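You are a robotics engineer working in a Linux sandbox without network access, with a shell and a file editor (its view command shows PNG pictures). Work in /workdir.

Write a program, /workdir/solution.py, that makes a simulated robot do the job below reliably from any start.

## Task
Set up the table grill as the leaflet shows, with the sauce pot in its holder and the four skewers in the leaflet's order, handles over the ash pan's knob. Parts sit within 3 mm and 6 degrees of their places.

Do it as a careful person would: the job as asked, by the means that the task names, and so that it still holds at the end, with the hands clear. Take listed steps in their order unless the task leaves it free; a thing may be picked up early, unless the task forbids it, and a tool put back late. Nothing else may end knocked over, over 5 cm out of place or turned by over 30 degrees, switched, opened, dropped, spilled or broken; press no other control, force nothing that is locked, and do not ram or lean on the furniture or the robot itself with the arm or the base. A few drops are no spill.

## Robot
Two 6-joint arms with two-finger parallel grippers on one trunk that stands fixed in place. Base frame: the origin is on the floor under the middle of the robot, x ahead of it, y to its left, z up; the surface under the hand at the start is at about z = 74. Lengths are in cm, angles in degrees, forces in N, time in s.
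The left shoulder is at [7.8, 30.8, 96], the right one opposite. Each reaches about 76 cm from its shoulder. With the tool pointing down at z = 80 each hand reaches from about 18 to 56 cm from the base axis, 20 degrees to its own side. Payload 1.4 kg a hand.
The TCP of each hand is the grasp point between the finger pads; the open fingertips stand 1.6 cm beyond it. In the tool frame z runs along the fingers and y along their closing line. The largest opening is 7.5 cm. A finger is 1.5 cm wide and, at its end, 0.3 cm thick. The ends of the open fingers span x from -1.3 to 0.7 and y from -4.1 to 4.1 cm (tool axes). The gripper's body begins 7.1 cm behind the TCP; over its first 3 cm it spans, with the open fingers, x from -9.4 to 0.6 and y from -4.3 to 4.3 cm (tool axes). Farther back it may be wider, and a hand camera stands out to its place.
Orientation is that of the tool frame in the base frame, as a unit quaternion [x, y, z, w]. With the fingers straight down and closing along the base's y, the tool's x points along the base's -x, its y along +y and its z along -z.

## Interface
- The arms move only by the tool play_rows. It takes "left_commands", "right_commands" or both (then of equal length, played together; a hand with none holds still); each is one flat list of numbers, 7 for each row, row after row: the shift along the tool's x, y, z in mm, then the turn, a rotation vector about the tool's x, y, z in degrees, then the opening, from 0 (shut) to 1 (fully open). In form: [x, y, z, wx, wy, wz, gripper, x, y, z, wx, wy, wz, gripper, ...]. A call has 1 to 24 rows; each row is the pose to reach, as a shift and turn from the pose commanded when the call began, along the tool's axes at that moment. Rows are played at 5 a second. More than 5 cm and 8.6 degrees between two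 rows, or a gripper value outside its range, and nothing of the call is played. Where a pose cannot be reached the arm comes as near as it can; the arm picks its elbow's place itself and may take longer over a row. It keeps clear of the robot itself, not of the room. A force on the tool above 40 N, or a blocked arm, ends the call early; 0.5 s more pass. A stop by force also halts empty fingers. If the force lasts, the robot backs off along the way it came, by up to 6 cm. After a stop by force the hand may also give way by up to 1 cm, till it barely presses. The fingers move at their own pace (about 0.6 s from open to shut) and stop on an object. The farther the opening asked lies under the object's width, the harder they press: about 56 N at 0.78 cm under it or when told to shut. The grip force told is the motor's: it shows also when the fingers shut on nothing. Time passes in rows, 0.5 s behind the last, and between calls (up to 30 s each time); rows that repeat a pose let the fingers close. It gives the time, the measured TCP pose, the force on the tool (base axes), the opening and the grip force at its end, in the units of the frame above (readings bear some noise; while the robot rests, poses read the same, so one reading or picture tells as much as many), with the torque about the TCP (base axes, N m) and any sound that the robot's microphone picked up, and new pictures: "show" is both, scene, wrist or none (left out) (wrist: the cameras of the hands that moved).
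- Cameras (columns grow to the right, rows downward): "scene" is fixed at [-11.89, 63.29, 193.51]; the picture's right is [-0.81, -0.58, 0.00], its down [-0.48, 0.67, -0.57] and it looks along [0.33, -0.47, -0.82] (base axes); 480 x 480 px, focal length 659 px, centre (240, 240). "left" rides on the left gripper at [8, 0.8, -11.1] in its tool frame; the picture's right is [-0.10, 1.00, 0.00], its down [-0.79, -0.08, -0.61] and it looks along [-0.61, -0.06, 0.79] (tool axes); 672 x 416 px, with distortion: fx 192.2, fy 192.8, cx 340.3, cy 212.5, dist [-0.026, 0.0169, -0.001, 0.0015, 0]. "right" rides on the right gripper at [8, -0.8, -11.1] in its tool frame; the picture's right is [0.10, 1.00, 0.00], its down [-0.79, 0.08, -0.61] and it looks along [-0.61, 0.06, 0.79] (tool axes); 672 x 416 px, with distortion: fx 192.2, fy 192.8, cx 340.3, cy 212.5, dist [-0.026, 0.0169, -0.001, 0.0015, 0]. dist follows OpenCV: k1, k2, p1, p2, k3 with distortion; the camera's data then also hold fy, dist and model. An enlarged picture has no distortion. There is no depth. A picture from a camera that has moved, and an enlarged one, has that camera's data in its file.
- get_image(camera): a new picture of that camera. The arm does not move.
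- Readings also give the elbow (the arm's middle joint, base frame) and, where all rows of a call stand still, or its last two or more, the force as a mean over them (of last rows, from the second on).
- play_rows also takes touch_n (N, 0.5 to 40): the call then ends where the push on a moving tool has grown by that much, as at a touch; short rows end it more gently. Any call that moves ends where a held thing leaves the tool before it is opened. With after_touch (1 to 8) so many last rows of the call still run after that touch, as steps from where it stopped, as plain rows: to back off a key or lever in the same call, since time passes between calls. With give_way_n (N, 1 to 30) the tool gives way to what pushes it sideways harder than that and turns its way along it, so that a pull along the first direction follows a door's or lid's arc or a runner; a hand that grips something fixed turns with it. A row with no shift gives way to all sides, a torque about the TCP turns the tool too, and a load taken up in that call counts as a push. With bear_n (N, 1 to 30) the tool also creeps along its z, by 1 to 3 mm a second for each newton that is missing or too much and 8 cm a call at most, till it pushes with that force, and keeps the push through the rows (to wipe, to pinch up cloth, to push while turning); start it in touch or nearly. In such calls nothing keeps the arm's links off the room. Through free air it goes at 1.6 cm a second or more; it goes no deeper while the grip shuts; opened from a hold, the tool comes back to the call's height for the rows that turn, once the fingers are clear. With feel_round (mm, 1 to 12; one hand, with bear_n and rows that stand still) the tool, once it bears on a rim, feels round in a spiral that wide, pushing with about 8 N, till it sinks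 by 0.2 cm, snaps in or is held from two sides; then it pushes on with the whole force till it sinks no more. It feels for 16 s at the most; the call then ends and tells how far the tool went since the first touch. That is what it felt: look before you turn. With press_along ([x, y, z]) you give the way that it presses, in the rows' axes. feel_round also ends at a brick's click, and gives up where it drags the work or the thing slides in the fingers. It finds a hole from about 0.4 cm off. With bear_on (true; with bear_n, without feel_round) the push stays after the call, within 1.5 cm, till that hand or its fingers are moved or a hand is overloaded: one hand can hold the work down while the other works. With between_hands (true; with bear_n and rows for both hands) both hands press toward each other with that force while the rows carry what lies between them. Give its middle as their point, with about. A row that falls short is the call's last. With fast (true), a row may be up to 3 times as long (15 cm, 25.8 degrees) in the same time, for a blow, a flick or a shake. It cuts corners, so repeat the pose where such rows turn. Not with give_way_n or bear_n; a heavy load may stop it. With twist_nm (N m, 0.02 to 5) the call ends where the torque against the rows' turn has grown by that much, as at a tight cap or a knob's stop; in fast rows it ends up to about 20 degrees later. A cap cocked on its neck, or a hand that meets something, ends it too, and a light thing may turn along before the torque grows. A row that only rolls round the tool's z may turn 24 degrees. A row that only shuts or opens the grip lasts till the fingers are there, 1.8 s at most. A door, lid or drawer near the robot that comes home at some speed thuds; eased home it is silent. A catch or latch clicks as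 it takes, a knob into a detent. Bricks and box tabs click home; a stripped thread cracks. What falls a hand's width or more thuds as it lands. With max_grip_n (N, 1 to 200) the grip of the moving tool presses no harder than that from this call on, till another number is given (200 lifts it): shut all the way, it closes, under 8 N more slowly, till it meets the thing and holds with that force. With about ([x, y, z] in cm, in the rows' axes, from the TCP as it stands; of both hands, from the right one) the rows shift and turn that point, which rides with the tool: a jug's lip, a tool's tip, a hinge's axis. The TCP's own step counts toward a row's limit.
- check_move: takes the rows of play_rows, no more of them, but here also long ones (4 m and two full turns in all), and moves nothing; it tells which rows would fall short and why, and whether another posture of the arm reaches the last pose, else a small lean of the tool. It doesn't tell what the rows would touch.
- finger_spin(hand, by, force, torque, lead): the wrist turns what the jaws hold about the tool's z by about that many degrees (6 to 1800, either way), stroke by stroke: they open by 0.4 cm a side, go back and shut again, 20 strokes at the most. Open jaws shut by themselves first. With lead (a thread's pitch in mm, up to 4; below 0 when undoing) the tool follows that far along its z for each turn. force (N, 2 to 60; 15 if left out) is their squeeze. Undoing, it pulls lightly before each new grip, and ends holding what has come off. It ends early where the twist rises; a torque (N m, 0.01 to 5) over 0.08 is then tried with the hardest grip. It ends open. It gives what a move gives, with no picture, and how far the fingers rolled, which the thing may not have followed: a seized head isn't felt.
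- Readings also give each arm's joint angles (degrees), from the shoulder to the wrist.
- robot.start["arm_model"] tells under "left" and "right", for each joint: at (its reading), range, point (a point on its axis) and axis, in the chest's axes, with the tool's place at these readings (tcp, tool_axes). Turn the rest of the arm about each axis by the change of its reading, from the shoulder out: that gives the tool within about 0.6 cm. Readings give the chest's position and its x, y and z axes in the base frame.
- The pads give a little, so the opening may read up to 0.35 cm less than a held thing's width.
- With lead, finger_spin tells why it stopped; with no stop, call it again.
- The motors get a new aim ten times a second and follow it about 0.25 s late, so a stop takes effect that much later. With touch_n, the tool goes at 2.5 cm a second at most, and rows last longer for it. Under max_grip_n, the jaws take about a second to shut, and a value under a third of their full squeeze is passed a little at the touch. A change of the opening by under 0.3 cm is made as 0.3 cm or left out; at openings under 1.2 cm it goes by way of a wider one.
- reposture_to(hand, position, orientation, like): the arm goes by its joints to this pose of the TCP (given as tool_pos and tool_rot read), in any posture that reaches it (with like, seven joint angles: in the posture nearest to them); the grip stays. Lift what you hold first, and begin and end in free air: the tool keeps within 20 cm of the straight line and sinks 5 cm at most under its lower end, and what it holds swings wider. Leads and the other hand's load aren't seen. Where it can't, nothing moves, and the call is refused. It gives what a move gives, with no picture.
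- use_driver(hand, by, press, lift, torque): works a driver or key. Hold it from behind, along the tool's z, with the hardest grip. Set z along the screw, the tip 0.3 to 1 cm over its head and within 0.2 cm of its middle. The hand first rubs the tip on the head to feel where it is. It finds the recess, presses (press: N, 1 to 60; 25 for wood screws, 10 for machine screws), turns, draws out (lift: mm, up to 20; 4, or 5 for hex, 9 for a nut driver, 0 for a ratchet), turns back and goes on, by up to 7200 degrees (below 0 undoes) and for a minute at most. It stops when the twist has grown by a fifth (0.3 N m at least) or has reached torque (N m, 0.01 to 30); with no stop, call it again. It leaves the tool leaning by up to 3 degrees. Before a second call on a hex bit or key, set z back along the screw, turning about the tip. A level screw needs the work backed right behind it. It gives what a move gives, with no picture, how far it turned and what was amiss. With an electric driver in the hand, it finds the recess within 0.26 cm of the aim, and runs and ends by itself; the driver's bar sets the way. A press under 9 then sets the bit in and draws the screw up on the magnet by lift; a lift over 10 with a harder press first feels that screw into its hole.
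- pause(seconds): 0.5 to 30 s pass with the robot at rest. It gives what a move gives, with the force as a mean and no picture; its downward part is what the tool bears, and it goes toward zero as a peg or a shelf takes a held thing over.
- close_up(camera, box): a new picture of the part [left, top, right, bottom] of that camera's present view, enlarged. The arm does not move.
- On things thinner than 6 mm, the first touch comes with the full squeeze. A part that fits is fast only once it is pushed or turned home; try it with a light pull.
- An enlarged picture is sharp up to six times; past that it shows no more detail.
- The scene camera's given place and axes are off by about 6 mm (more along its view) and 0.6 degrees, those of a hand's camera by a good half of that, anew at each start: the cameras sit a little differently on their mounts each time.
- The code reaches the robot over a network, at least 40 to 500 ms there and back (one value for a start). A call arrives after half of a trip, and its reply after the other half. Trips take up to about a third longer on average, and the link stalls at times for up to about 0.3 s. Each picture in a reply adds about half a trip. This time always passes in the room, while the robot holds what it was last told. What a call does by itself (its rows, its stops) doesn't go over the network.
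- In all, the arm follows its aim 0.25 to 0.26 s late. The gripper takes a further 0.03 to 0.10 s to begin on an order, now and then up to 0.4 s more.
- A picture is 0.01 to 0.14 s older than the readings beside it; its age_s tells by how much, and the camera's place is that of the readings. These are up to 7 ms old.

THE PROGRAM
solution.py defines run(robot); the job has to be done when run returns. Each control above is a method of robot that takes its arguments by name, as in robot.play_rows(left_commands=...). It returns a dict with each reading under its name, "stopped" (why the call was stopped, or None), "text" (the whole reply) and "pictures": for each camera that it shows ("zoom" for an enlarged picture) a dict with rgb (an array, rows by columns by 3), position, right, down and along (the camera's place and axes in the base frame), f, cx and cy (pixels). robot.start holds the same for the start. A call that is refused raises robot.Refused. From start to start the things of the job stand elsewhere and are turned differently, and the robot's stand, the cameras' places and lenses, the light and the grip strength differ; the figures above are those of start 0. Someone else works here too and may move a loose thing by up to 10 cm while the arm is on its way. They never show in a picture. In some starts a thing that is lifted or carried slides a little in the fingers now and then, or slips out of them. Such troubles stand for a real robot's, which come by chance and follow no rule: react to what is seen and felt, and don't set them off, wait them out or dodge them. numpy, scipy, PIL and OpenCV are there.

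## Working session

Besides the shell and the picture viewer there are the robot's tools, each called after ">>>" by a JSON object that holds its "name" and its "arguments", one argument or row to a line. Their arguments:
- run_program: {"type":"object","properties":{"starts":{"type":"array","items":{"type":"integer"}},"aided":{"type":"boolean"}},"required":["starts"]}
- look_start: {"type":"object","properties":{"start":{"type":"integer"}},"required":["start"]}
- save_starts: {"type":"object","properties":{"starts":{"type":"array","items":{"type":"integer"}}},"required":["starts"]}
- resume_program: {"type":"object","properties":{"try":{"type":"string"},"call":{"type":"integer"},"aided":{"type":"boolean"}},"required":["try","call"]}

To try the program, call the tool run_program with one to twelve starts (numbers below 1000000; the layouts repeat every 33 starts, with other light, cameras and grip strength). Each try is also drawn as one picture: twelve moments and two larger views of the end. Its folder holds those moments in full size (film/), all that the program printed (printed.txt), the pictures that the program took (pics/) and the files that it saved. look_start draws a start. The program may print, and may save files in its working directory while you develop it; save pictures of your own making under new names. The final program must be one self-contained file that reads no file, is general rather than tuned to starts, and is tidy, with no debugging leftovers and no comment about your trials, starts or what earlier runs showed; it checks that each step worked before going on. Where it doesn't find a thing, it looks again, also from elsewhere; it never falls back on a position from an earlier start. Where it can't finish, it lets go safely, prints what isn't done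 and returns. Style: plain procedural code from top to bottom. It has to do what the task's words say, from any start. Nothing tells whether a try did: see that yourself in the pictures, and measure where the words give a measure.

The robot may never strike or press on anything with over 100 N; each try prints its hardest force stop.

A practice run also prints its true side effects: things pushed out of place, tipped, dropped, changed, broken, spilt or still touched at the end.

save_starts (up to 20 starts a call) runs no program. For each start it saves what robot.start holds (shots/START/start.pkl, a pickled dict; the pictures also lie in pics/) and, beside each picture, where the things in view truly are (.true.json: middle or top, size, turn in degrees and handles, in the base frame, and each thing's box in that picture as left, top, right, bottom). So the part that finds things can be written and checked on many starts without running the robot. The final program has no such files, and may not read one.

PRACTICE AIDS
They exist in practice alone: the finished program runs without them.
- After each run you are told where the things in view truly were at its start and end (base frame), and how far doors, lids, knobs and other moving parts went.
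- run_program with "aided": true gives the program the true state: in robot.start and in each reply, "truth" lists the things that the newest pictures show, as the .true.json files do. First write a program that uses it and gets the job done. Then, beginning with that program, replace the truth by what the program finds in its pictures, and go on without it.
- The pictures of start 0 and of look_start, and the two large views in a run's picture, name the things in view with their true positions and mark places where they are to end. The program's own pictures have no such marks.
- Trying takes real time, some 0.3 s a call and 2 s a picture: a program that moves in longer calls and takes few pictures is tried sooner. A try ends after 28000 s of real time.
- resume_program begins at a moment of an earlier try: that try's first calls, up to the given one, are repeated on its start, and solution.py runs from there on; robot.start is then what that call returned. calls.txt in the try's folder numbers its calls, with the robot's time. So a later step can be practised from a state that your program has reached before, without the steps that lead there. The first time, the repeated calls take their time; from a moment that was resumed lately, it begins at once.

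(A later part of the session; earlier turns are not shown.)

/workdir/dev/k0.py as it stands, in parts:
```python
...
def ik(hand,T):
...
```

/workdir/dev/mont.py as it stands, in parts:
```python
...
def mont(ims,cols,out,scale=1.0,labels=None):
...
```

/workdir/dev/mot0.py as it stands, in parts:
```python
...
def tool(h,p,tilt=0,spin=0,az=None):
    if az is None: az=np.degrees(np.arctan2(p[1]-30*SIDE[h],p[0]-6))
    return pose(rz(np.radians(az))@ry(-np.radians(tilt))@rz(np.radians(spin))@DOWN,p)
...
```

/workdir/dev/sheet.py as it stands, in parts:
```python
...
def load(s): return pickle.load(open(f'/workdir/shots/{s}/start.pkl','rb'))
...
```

>>> {"name": "run_program", "arguments": {
  "starts": [4,7,10,14,17,18,25,26,28,33,36,40],
  "aided": true
}}

```text
start 4: the program ran to its end; ended at 6 s after 13 calls; force stops 0; side effects: none; picture: runs/006_start4/film.png
truly, at the start (base frame, cm): table grill middle [50.6, -23.6, 78.6], turned 82.0 degrees; ash pan middle [42.8, 4.4, 75.4], turned -80.0 degrees; fire grate middle [64.3, 3.1, 75.6], turned -9.0 degrees; notched rail middle [50.0, 23.5, 77.4], turned 0.0 degrees; notched rail middle [50.1, 19.1, 77.4], turned 0.0 degrees; sausage skewer middle [38.4, -57.4, 77.3], turned -88.0 degrees; maize skewer middle [38.0, -47.8, 77.3], turned -88.0 degrees; pepper skewer middle [38.5, -62.2, 77.3], turned -88.0 degrees; cheese skewer middle [38.2, -52.6, 77.3], turned -88.0 degrees; sauce pot middle [37.7, -15.6, 76.2], turned 89.0 degrees; rail stand middle [50.0, 21.3, 75.0], turned -90.0 degrees; skewer rest middle [41.7, -54.8, 76.3], turned -88.0 degrees
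truly, at the end (base frame, cm): table grill middle [50.6, -23.6, 78.6], turned 82.0 degrees; ash pan middle [42.8, 4.4, 75.4], turned -80.0 degrees; fire grate middle [64.3, 3.1, 75.6], turned -9.0 degrees; notched rail middle [50.0, 23.5, 77.4], turned 0.0 degrees; notched rail middle [50.1, 19.1, 77.4], turned 0.0 degrees; sausage skewer middle [38.4, -57.4, 77.3], turned -88.0 degrees; maize skewer middle [38.0, -47.8, 77.3], turned -88.0 degrees; pepper skewer middle [38.5, -62.2, 77.3], turned -88.0 degrees; cheese skewer middle [38.2, -52.6, 77.3], turned -88.0 degrees; sauce pot middle [37.7, -15.6, 76.2], turned 89.0 degrees; skewer rest middle [41.7, -54.8, 76.3], turned -88.0 degrees; rail stand middle [50.0, 21.3, 75.0], turned -90.0 degrees

start 7: the program ran to its end; ended at 6 s after 13 calls; force stops 0; side effects: none; picture: runs/006_start7/film.png
truly, at the start (base frame, cm): table grill middle [56.6, -8.4, 78.6], turned 83.0 degrees; ash pan middle [43.1, 18.3, 75.4], turned -90.0 degrees; fire grate middle [61.3, 21.2, 75.6], turned -106.0 degrees; notched rail middle [52.6, 43.4, 77.4], turned 0.0 degrees; notched rail middle [52.6, 39.0, 77.4], turned 0.0 degrees; sausage skewer middle [45.1, -43.3, 77.3], turned -87.0 degrees; maize skewer middle [44.5, -33.7, 77.3], turned -87.0 degrees; pepper skewer middle [45.4, -48.1, 77.3], turned -87.0 degrees; cheese skewer middle [44.8, -38.5, 77.3], turned -87.0 degrees; sauce pot middle [34.9, -7.8, 76.2], turned 171.0 degrees; rail stand middle [52.6, 41.2, 75.0], turned -90.0 degrees; skewer rest middle [48.4, -40.7, 76.3], turned -87.0 degrees
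truly, at the end (base frame, cm): table grill middle [56.6, -8.4, 78.6], turned 83.0 degrees; ash pan middle [43.1, 18.3, 75.4], turned -90.0 degrees; fire grate middle [61.3, 21.2, 75.6], turned -106.0 degrees; notched rail middle [52.6, 43.4, 77.4], turned 0.0 degrees; notched rail middle [52.6, 39.0, 77.4], turned 0.0 degrees; sausage skewer middle [45.1, -43.3, 77.3], turned -87.0 degrees; maize skewer middle [44.5, -33.7, 77.3], turned -87.0 degrees; pepper skewer middle [45.4, -48.1, 77.3], turned -87.0 degrees; cheese skewer middle [44.8, -38.5, 77.3], turned -87.0 degrees; sauce pot middle [34.9, -7.8, 76.2], turned 171.0 degrees; rail stand middle [52.6, 41.2, 75.0], turned -90.0 degrees

start 10: the program ran to its end; ended at 10 s after 13 calls; force stops 0; side effects: none; picture: runs/006_start10/film.png
truly, at the start (base frame, cm): table grill middle [52.8, -23.9, 78.6], turned -83.0 degrees; ash pan middle [43.0, 8.3, 75.4], turned -102.0 degrees; fire grate middle [67.5, 2.8, 75.6], turned -178.0 degrees; notched rail middle [55.7, 28.3, 77.4], turned 2.0 degrees; notched rail middle [55.9, 23.9, 77.4], turned 2.0 degrees; sausage skewer middle [38.4, -58.8, 77.3], turned -89.0 degrees; maize skewer middle [38.3, -49.2, 77.3], turned -89.0 degrees; pepper skewer middle [38.4, -63.6, 77.3], turned -89.0 degrees; cheese skewer middle [38.3, -54.0, 77.3], turned -89.0 degrees; sauce pot middle [38.8, -19.9, 76.2], turned -158.0 degrees; rail stand middle [55.8, 26.1, 75.0], turned -88.0 degrees; skewer rest middle [41.8, -56.4, 76.3], turned -89.0 degrees
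truly, at the end (base frame, cm): table grill middle [52.8, -23.9, 78.6], turned -83.0 degrees; ash pan middle [43.0, 8.3, 75.4], turned -102.0 degrees; fire grate middle [67.5, 2.8, 75.6], turned -178.0 degrees; notched rail middle [55.7, 28.3, 77.4], turned 2.0 degrees; notched rail middle [55.9, 23.9, 77.4], turned 2.0 degrees; sausage skewer middle [38.4, -58.8, 77.3], turned -89.0 degrees; maize skewer middle [38.3, -49.2, 77.3], turned -89.0 degrees; pepper skewer middle [38.4, -63.6, 77.3], turned -89.0 degrees; cheese skewer middle [38.3, -54.0, 77.3], turned -89.0 degrees; sauce pot middle [38.8, -19.9, 76.2], turned -158.0 degrees; skewer rest middle [41.8, -56.4, 76.3], turned -89.0 degrees; rail stand middle [55.8, 26.1, 75.0], turned -88.0 degrees; leaflet middle [78.2, -46.1, 87.3], turned -106.0 degrees

start 14: the program ran to its end; ended at 8 s after 13 calls; force stops 0; side effects: none; picture: runs/006_start14/film.png
truly, at the start (base frame, cm): table grill middle [57.9, -12.0, 78.6], turned 89.0 degrees; ash pan middle [51.3, 19.7, 75.4], turned -74.0 degrees; fire grate middle [76.7, 15.3, 75.6], turned 87.0 degrees; notched rail middle [53.5, 38.1, 77.4], turned -4.0 degrees; notched rail middle [53.2, 33.7, 77.4], turned -4.0 degrees; sausage skewer middle [43.3, -45.6, 77.3], turned -80.0 degrees; maize skewer middle [41.6, -36.1, 77.3], turned -80.0 degrees; pepper skewer middle [44.1, -50.3, 77.3], turned -80.0 degrees; cheese skewer middle [42.4, -40.8, 77.3], turned -80.0 degrees; sauce pot middle [45.4, -17.7, 76.2], turned -29.0 degrees; skewer rest middle [46.2, -42.6, 76.3], turned -80.0 degrees; rail stand middle [53.4, 35.9, 75.0], turned -94.0 degrees
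truly, at the end (base frame, cm): table grill middle [57.9, -12.0, 78.6], turned 89.0 degrees; ash pan middle [51.3, 19.7, 75.4], turned -74.0 degrees; fire grate middle [76.7, 15.3, 75.6], turned 87.0 degrees; notched rail middle [53.5, 38.1, 77.4], turned -4.0 degrees; notched rail middle [53.2, 33.7, 77.4], turned -4.0 degrees; sausage skewer middle [43.3, -45.6, 77.3], turned -80.0 degrees; maize skewer middle [41.6, -36.1, 77.3], turned -80.0 degrees; pepper skewer middle [44.1, -50.3, 77.3], turned -80.0 degrees; cheese skewer middle [42.4, -40.8, 77.3], turned -80.0 degrees; sauce pot middle [45.4, -17.7, 76.2], turned -29.0 degrees; rail stand middle [53.4, 35.9, 75.0], turned -94.0 degrees; skewer rest middle [46.2, -42.6, 76.3], turned -80.0 degrees

start 17: the program ran to its end; ended at 8 s after 14 calls; force stops 0; side effects: none; picture: runs/006_start17/film.png
truly, at the start (base frame, cm): table grill middle [52.6, -1.9, 78.6], turned -179.0 degrees; ash pan middle [38.8, 17.6, 75.4], turned 1.0 degrees; fire grate middle [62.6, 24.2, 75.6], turned 3.0 degrees; notched rail middle [46.6, 42.8, 77.4], turned 13.0 degrees; notched rail middle [47.6, 38.5, 77.4], turned 13.0 degrees; sausage skewer middle [40.6, -39.9, 77.3], turned -90.0 degrees; maize skewer middle [55.6, -22.0, 75.4], turned -85.0 degrees; pepper skewer middle [40.6, -44.7, 77.3], turned -90.0 degrees; cheese skewer middle [40.6, -35.1, 77.3], turned -90.0 degrees; sauce pot middle [39.7, -19.6, 76.2], turned -114.0 degrees; rail stand middle [47.1, 40.6, 75.0], turned -77.0 degrees; skewer rest middle [44.1, -37.5, 76.3], turned -90.0 degrees
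truly, at the end (base frame, cm): table grill middle [52.6, -1.9, 78.6], turned -179.0 degrees; ash pan middle [38.8, 17.6, 75.4], turned 1.0 degrees; fire grate middle [62.6, 24.2, 75.6], turned 3.0 degrees; notched rail middle [46.6, 42.8, 77.4], turned 13.0 degrees; notched rail middle [47.6, 38.5, 77.4], turned 13.0 degrees; sausage skewer middle [40.6, -39.9, 77.3], turned -90.0 degrees; maize skewer middle [55.6, -22.0, 75.4], turned -85.0 degrees; pepper skewer middle [40.6, -44.7, 77.3], turned -90.0 degrees; cheese skewer middle [40.6, -35.1, 77.3], turned -90.0 degrees; sauce pot middle [39.7, -19.6, 76.2], turned -114.0 degrees; rail stand middle [47.1, 40.6, 75.0], turned -77.0 degrees

start 18: the program ran to its end; ended at 9 s after 13 calls; force stops 0; side effects: none; picture: runs/006_start18/film.png
truly, at the start (base frame, cm): table grill middle [52.4, -13.2, 78.6], turned -106.0 degrees; ash pan middle [35.3, 16.6, 75.4], turned 167.0 degrees; fire grate middle [53.5, 16.0, 75.6], turned -90.0 degrees; notched rail middle [44.1, 34.7, 77.4], turned 2.0 degrees; notched rail middle [44.3, 30.3, 77.4], turned 2.0 degrees; sausage skewer middle [42.5, -47.6, 77.3], turned -79.0 degrees; maize skewer middle [40.6, -38.2, 77.3], turned -79.0 degrees; pepper skewer middle [43.4, -52.3, 77.3], turned -79.0 degrees; cheese skewer middle [41.5, -42.9, 77.3], turned -79.0 degrees; sauce pot middle [30.7, -6.7, 76.2], turned -133.0 degrees; rail stand middle [44.2, 32.5, 75.0], turned -88.0 degrees; skewer rest middle [45.4, -44.5, 76.3], turned -79.0 degrees
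truly, at the end (base frame, cm): table grill middle [52.4, -13.2, 78.6], turned -106.0 degrees; ash pan middle [35.3, 16.6, 75.4], turned 167.0 degrees; fire grate middle [53.5, 16.0, 75.6], turned -90.0 degrees; notched rail middle [44.1, 34.7, 77.4], turned 2.0 degrees; notched rail middle [44.3, 30.3, 77.4], turned 2.0 degrees; sausage skewer middle [42.5, -47.6, 77.3], turned -79.0 degrees; maize skewer middle [40.6, -38.2, 77.3], turned -79.0 degrees; pepper skewer middle [43.4, -52.3, 77.3], turned -79.0 degrees; cheese skewer middle [41.5, -42.9, 77.3], turned -79.0 degrees; sauce pot middle [30.7, -6.7, 76.2], turned -133.0 degrees; rail stand middle [44.2, 32.5, 75.0], turned -88.0 degrees

start 25: the program ran to its end; ended at 8 s after 13 calls; force stops 0; side effects: none; picture: runs/006_start25/film.png
truly, at the start (base frame, cm): table grill middle [50.0, -8.1, 78.6], turned -90.0 degrees; ash pan middle [38.1, 23.8, 75.4], turned -90.0 degrees; fire grate middle [63.4, 21.0, 75.6], turned -57.0 degrees; notched rail middle [48.0, 40.0, 77.4], turned 0.0 degrees; notched rail middle [48.0, 35.6, 77.4], turned 0.0 degrees; sausage skewer middle [45.5, -40.7, 77.3], turned -90.0 degrees; maize skewer middle [45.5, -31.1, 77.3], turned -90.0 degrees; pepper skewer middle [45.5, -45.5, 77.3], turned -90.0 degrees; cheese skewer middle [45.5, -35.9, 77.3], turned -90.0 degrees; sauce pot middle [32.7, -14.9, 76.2], turned 158.0 degrees; rail stand middle [48.0, 37.8, 75.0], turned -90.0 degrees; skewer rest middle [49.0, -38.3, 76.3], turned -90.0 degrees
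truly, at the end (base frame, cm): table grill middle [50.0, -8.1, 78.6], turned -90.0 degrees; ash pan middle [38.1, 23.8, 75.4], turned -90.0 degrees; fire grate middle [63.4, 21.0, 75.6], turned -57.0 degrees; notched rail middle [48.0, 40.0, 77.4], turned 0.0 degrees; notched rail middle [48.0, 35.6, 77.4], turned 0.0 degrees; sausage skewer middle [45.5, -40.7, 77.3], turned -90.0 degrees; maize skewer middle [45.5, -31.1, 77.3], turned -90.0 degrees; pepper skewer middle [45.5, -45.5, 77.3], turned -90.0 degrees; cheese skewer middle [45.5, -35.9, 77.3], turned -90.0 degrees; sauce pot middle [32.7, -14.9, 76.2], turned 158.0 degrees; rail stand middle [48.0, 37.8, 75.0], turned -90.0 degrees

start 26: the program ran to its end; ended at 10 s after 13 calls; force stops 0; side effects: none; picture: runs/006_start26/film.png
truly, at the start (base frame, cm): table grill middle [57.2, -24.2, 78.6], turned -90.0 degrees; ash pan middle [51.7, 6.4, 75.4], turned 8.0 degrees; fire grate middle [74.3, 4.9, 75.6], turned 177.0 degrees; notched rail middle [54.2, 24.5, 77.4], turned -7.0 degrees; notched rail middle [53.7, 20.2, 77.4], turned -7.0 degrees; sausage skewer middle [46.9, -59.1, 77.3], turned -110.0 degrees; maize skewer middle [50.2, -50.0, 77.3], turned -110.0 degrees; pepper skewer middle [45.3, -63.6, 77.3], turned -110.0 degrees; cheese skewer middle [48.5, -54.6, 77.3], turned -110.0 degrees; sauce pot middle [43.9, -36.2, 76.2], turned 112.0 degrees; rail stand middle [53.9, 22.3, 75.0], turned -97.0 degrees; skewer rest middle [51.0, -58.0, 76.3], turned -110.0 degrees
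truly, at the end (base frame, cm): table grill middle [57.2, -24.2, 78.6], turned -90.0 degrees; ash pan middle [51.7, 6.4, 75.4], turned 8.0 degrees; fire grate middle [74.3, 4.9, 75.6], turned 177.0 degrees; notched rail middle [54.2, 24.5, 77.4], turned -7.0 degrees; notched rail middle [53.7, 20.2, 77.4], turned -7.0 degrees; sausage skewer middle [46.9, -59.1, 77.3], turned -110.0 degrees; maize skewer middle [50.2, -50.0, 77.3], turned -110.0 degrees; pepper skewer middle [45.3, -63.6, 77.3], turned -110.0 degrees; cheese skewer middle [48.5, -54.6, 77.3], turned -110.0 degrees; sauce pot middle [43.9, -36.2, 76.2], turned 112.0 degrees; skewer rest middle [51.0, -58.0, 76.3], turned -110.0 degrees; rail stand middle [53.9, 22.3, 75.0], turned -97.0 degrees

start 28: the program ran to its end; ended at 9 s after 14 calls; force stops 0; side effects: none; picture: runs/006_start28/film.png
truly, at the start (base frame, cm): table grill middle [46.1, -14.0, 78.6], turned -87.0 degrees; ash pan middle [40.5, 17.5, 75.4], turned -100.0 degrees; fire grate middle [65.2, 11.1, 75.6], turned -96.0 degrees; notched rail middle [52.3, 36.5, 77.4], turned 2.0 degrees; notched rail middle [52.5, 32.1, 77.4], turned 2.0 degrees; sausage skewer middle [36.7, -47.5, 77.3], turned -104.0 degrees; maize skewer middle [57.0, -20.1, 75.4], turned 179.0 degrees; pepper skewer middle [35.6, -52.2, 77.3], turned -104.0 degrees; cheese skewer middle [37.9, -42.8, 77.3], turned -104.0 degrees; sauce pot middle [30.5, -14.5, 76.2], turned -116.0 degrees; rail stand middle [52.4, 34.3, 75.0], turned -88.0 degrees; skewer rest middle [40.7, -46.0, 76.3], turned -104.0 degrees
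truly, at the end (base frame, cm): table grill middle [46.1, -14.0, 78.6], turned -87.0 degrees; ash pan middle [40.5, 17.5, 75.4], turned -100.0 degrees; fire grate middle [65.2, 11.1, 75.6], turned -96.0 degrees; notched rail middle [52.3, 36.5, 77.4], turned 2.0 degrees; notched rail middle [52.5, 32.1, 77.4], turned 2.0 degrees; sausage skewer middle [36.7, -47.5, 77.3], turned -104.0 degrees; maize skewer middle [57.0, -20.1, 75.4], turned 179.0 degrees; pepper skewer middle [35.6, -52.2, 77.3], turned -104.0 degrees; cheese skewer middle [37.9, -42.8, 77.3], turned -104.0 degrees; sauce pot middle [30.5, -14.5, 76.2], turned -116.0 degrees; rail stand middle [52.4, 34.3, 75.0], turned -88.0 degrees

start 33: the program ran to its end; ended at 9 s after 13 calls; force stops 0; side effects: none; picture: runs/006_start33/film.png
truly, at the start (base frame, cm): table grill middle [45.3, -13.5, 78.6], turned -89.0 degrees; ash pan middle [34.4, 17.0, 75.4], turned -164.0 degrees; fire grate middle [65.2, 10.8, 75.6], turned 103.0 degrees; notched rail middle [35.1, 35.5, 77.4], turned 3.0 degrees; notched rail middle [35.3, 31.1, 77.4], turned 3.0 degrees; sausage skewer middle [42.1, -46.2, 77.3], turned -79.0 degrees; maize skewer middle [40.3, -36.7, 77.3], turned -79.0 degrees; pepper skewer middle [43.0, -50.9, 77.3], turned -79.0 degrees; cheese skewer middle [41.2, -41.4, 77.3], turned -79.0 degrees; sauce pot middle [28.0, -3.9, 76.2], turned 14.0 degrees; skewer rest middle [45.0, -43.2, 76.3], turned -79.0 degrees; rail stand middle [35.2, 33.3, 75.0], turned -87.0 degrees; leaflet middle [70.2, -38.1, 87.3], turned -88.0 degrees
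truly, at the end (base frame, cm): table grill middle [45.3, -13.5, 78.6], turned -89.0 degrees; ash pan middle [34.4, 17.0, 75.4], turned -164.0 degrees; fire grate middle [65.2, 10.8, 75.6], turned 103.0 degrees; notched rail middle [35.1, 35.5, 77.4], turned 3.0 degrees; notched rail middle [35.3, 31.1, 77.4], turned 3.0 degrees; sausage skewer middle [42.1, -46.2, 77.3], turned -79.0 degrees; maize skewer middle [40.3, -36.7, 77.3], turned -79.0 degrees; pepper skewer middle [43.0, -50.9, 77.3], turned -79.0 degrees; cheese skewer middle [41.2, -41.4, 77.3], turned -79.0 degrees; sauce pot middle [28.0, -3.9, 76.2], turned 14.0 degrees; rail stand middle [35.2, 33.3, 75.0], turned -87.0 degrees; skewer rest middle [45.0, -43.2, 76.3], turned -79.0 degrees; leaflet middle [70.2, -38.1, 87.3], turned -88.0 degrees

start 36: the program ran to its end; ended at 9 s after 13 calls; force stops 0; side effects: none; picture: runs/006_start36/film.png
truly, at the start (base frame, cm): table grill middle [45.7, -3.5, 78.6], turned 178.0 degrees; ash pan middle [34.6, 27.5, 75.4], turned 179.0 degrees; fire grate middle [55.8, 25.7, 75.6], turned 9.0 degrees; notched rail middle [40.7, 46.9, 77.4], turned 6.0 degrees; notched rail middle [41.1, 42.5, 77.4], turned 6.0 degrees; sausage skewer middle [40.4, -38.2, 77.3], turned -121.0 degrees; maize skewer middle [45.3, -30.0, 77.3], turned -121.0 degrees; pepper skewer middle [37.9, -42.4, 77.3], turned -121.0 degrees; cheese skewer middle [42.8, -34.1, 77.3], turned -121.0 degrees; sauce pot middle [38.6, 10.3, 76.2], turned 7.0 degrees; rail stand middle [40.9, 44.7, 75.0], turned -84.0 degrees; skewer rest middle [44.6, -37.9, 76.3], turned -121.0 degrees
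truly, at the end (base frame, cm): table grill middle [45.7, -3.5, 78.6], turned 178.0 degrees; ash pan middle [34.6, 27.5, 75.4], turned 179.0 degrees; fire grate middle [55.8, 25.7, 75.6], turned 9.0 degrees; notched rail middle [40.7, 46.9, 77.4], turned 6.0 degrees; notched rail middle [41.1, 42.5, 77.4], turned 6.0 degrees; sausage skewer middle [40.4, -38.2, 77.3], turned -121.0 degrees; maize skewer middle [45.3, -30.0, 77.3], turned -121.0 degrees; pepper skewer middle [37.9, -42.4, 77.3], turned -121.0 degrees; cheese skewer middle [42.8, -34.1, 77.3], turned -121.0 degrees; sauce pot middle [38.6, 10.3, 76.2], turned 7.0 degrees; rail stand middle [40.9, 44.7, 75.0], turned -84.0 degrees

start 40: the program ran to its end; ended at 7 s after 13 calls; force stops 0; side effects: none; picture: runs/006_start40/film.png
truly, at the start (base frame, cm): table grill middle [56.6, -8.4, 78.6], turned 83.0 degrees; ash pan middle [43.1, 18.3, 75.4], turned -90.0 degrees; fire grate middle [61.3, 21.2, 75.6], turned -106.0 degrees; notched rail middle [52.6, 43.4, 77.4], turned 0.0 degrees; notched rail middle [52.6, 39.0, 77.4], turned 0.0 degrees; sausage skewer middle [45.1, -43.3, 77.3], turned -87.0 degrees; maize skewer middle [44.5, -33.7, 77.3], turned -87.0 degrees; pepper skewer middle [45.4, -48.1, 77.3], turned -87.0 degrees; cheese skewer middle [44.8, -38.5, 77.3], turned -87.0 degrees; sauce pot middle [34.9, -7.8, 76.2], turned 171.0 degrees; rail stand middle [52.6, 41.2, 75.0], turned -90.0 degrees; skewer rest middle [48.4, -40.7, 76.3], turned -87.0 degrees
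truly, at the end (base frame, cm): table grill middle [56.6, -8.4, 78.6], turned 83.0 degrees; ash pan middle [43.1, 18.3, 75.4], turned -90.0 degrees; fire grate middle [61.3, 21.2, 75.6], turned -106.0 degrees; notched rail middle [52.6, 43.4, 77.4], turned 0.0 degrees; notched rail middle [52.6, 39.0, 77.4], turned 0.0 degrees; sausage skewer middle [45.1, -43.3, 77.3], turned -87.0 degrees; maize skewer middle [44.5, -33.7, 77.3], turned -87.0 degrees; pepper skewer middle [45.4, -48.1, 77.3], turned -87.0 degrees; cheese skewer middle [44.8, -38.5, 77.3], turned -87.0 degrees; sauce pot middle [34.9, -7.8, 76.2], turned 171.0 degrees; rail stand middle [52.6, 41.2, 75.0], turned -90.0 degrees
```

```bash
cd /workdir; cat > dev/v1.py <<'E'
import pickle,sys,cv2,numpy as np
sys.path.insert(0,'dev'); from mont import mont
ims=[];L=[]
for s in [4,7,10,14,17,18,25,26,28,33,36,40]:
    log=pickle.load(open(f'runs/006_start{s}/log.pkl','rb'))
    ims.append(np.ascontiguousarray([p for n,p,t in log if n=='leaflet'][0]['rgb'][::-1,::-1,::-1]));L.append(s)
mont(ims,3,'view/a.png',0.9,L)
E
python3 dev/v1.py
```

```text
(no output)
```

View /workdir/view/a.png

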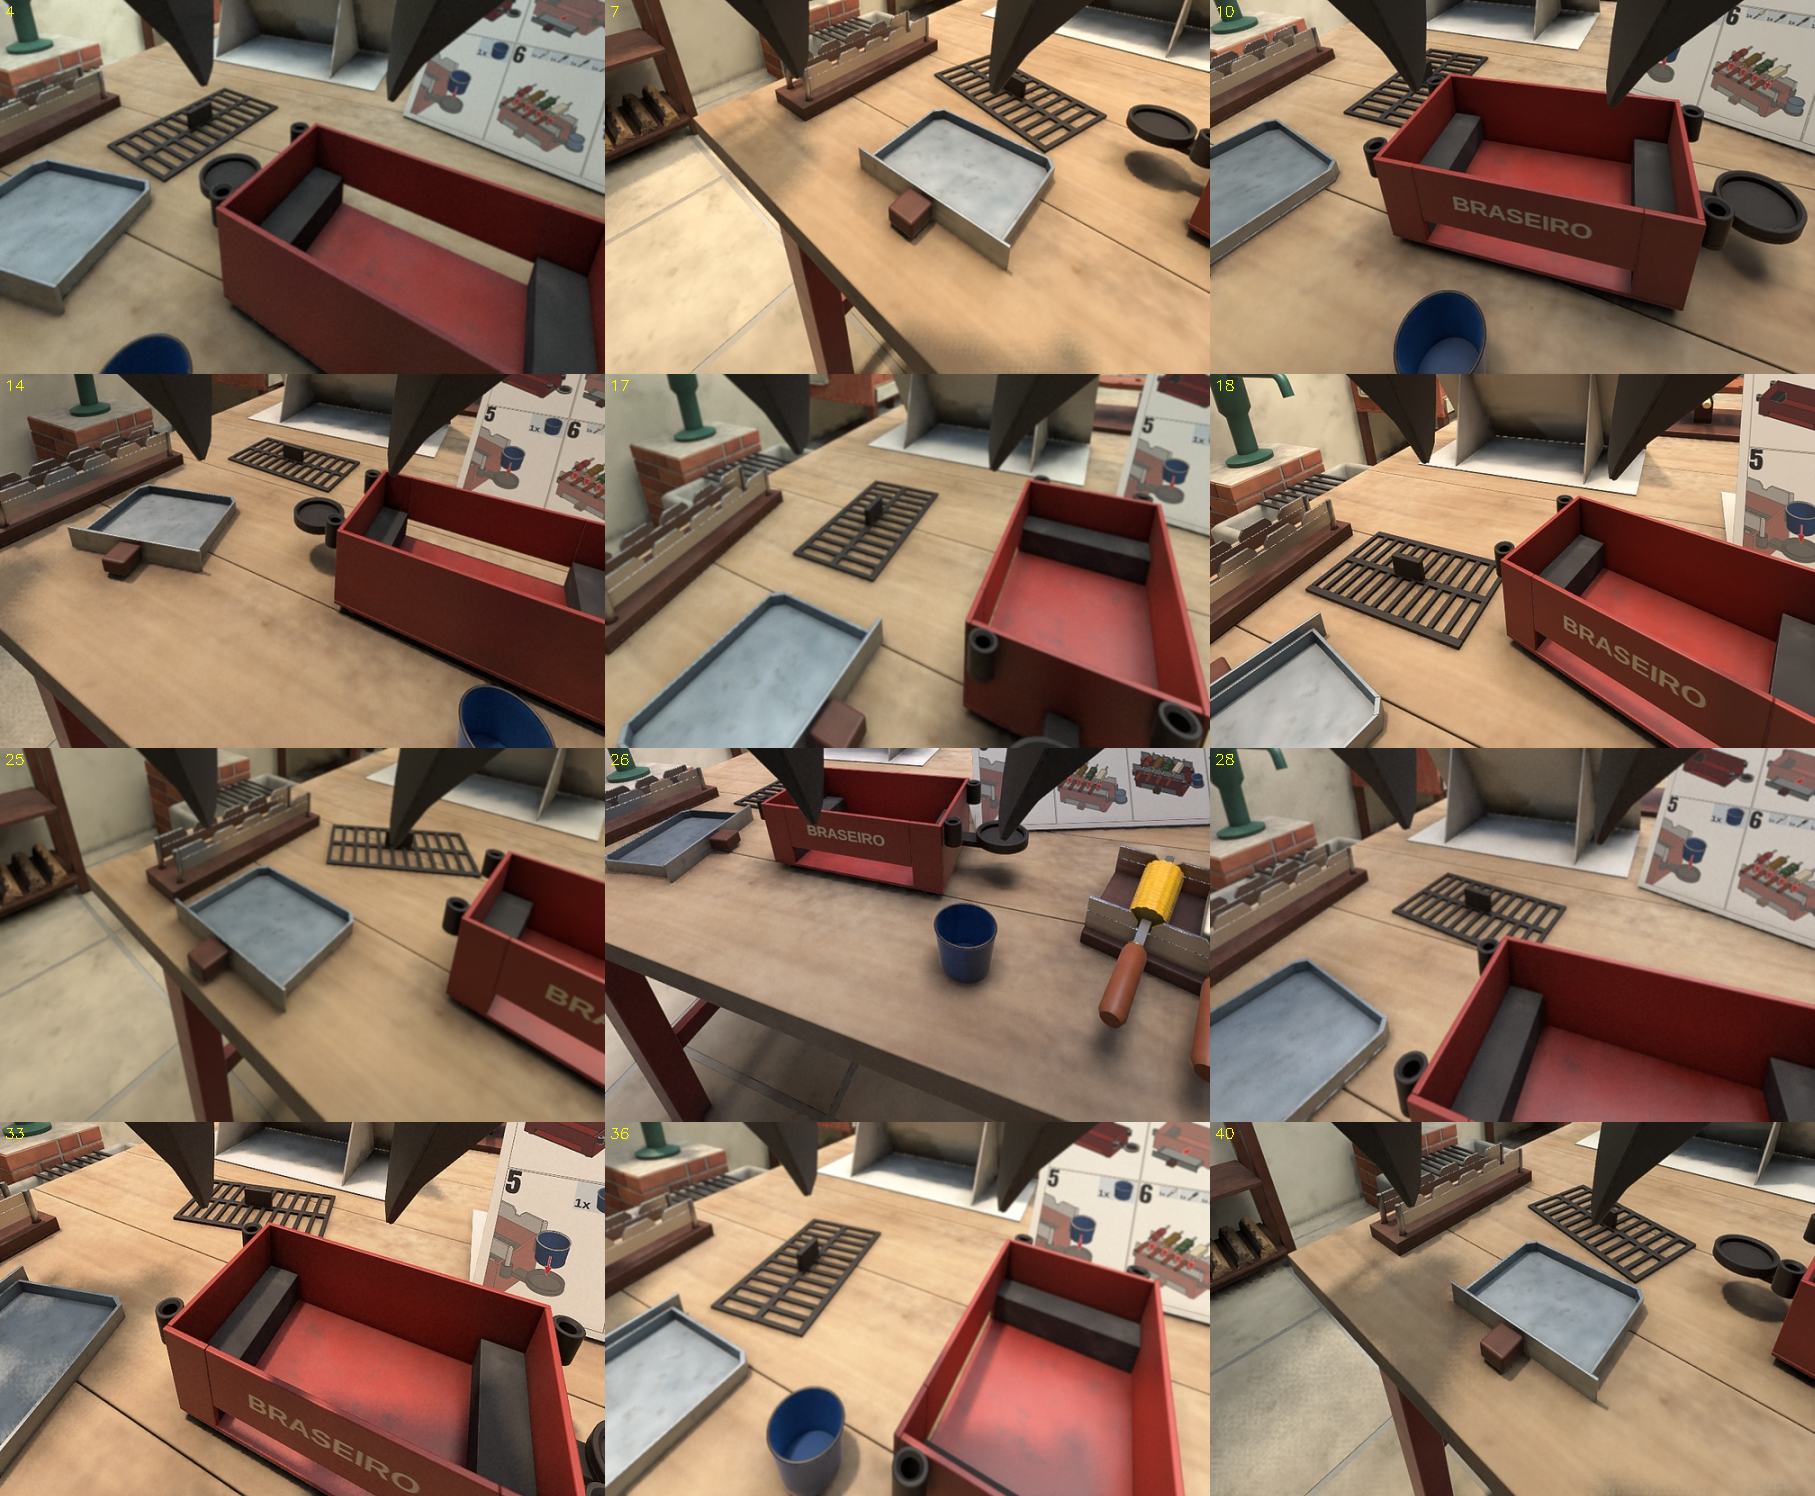

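```bash
cd /workdir; cat > dev/v1.py <<'E'
import pickle,sys,cv2,numpy as np
sys.path.insert(0,'dev'); from mont import mont
ims=[];L=[]
for s,n0 in [(17,'table grill'),(25,'table grill'),(7,'table grill'),(7,'rail stand'),(28,'rail stand'),(17,'ash pan'),(7,'ash pan'),(17,'fire grate'),(26,'skewer rest')]:
    log=pickle.load(open(f'runs/006_start{s}/log.pkl','rb'))
    ims.append(np.ascontiguousarray([p for n,p,t in log if n==n0][0]['rgb'][:,:,::-1]));L.append(s)
mont(ims,3,'view/a.png',1.25,L)
p=[p for n,p,t in pickle.load(open(f'runs/006_start4/log.pkl','rb')) if n=='leaflet'][0]
print(p['position'],p['along'])
sys.path.insert(0,'dev'); exec(open('dev/k0.py').read()); exec(open('dev/mot0.py').read())
print(ik('right',tool('right',(25,-50,112),10,0,az=-40)))
E
python3 dev/v1.py
```

```text
[ 31.08 -27.7  100.81] [ 0.8373  0.4007 -0.3721]
[-46.15  11.2   57.38 101.48  88.93  -6.05]
```

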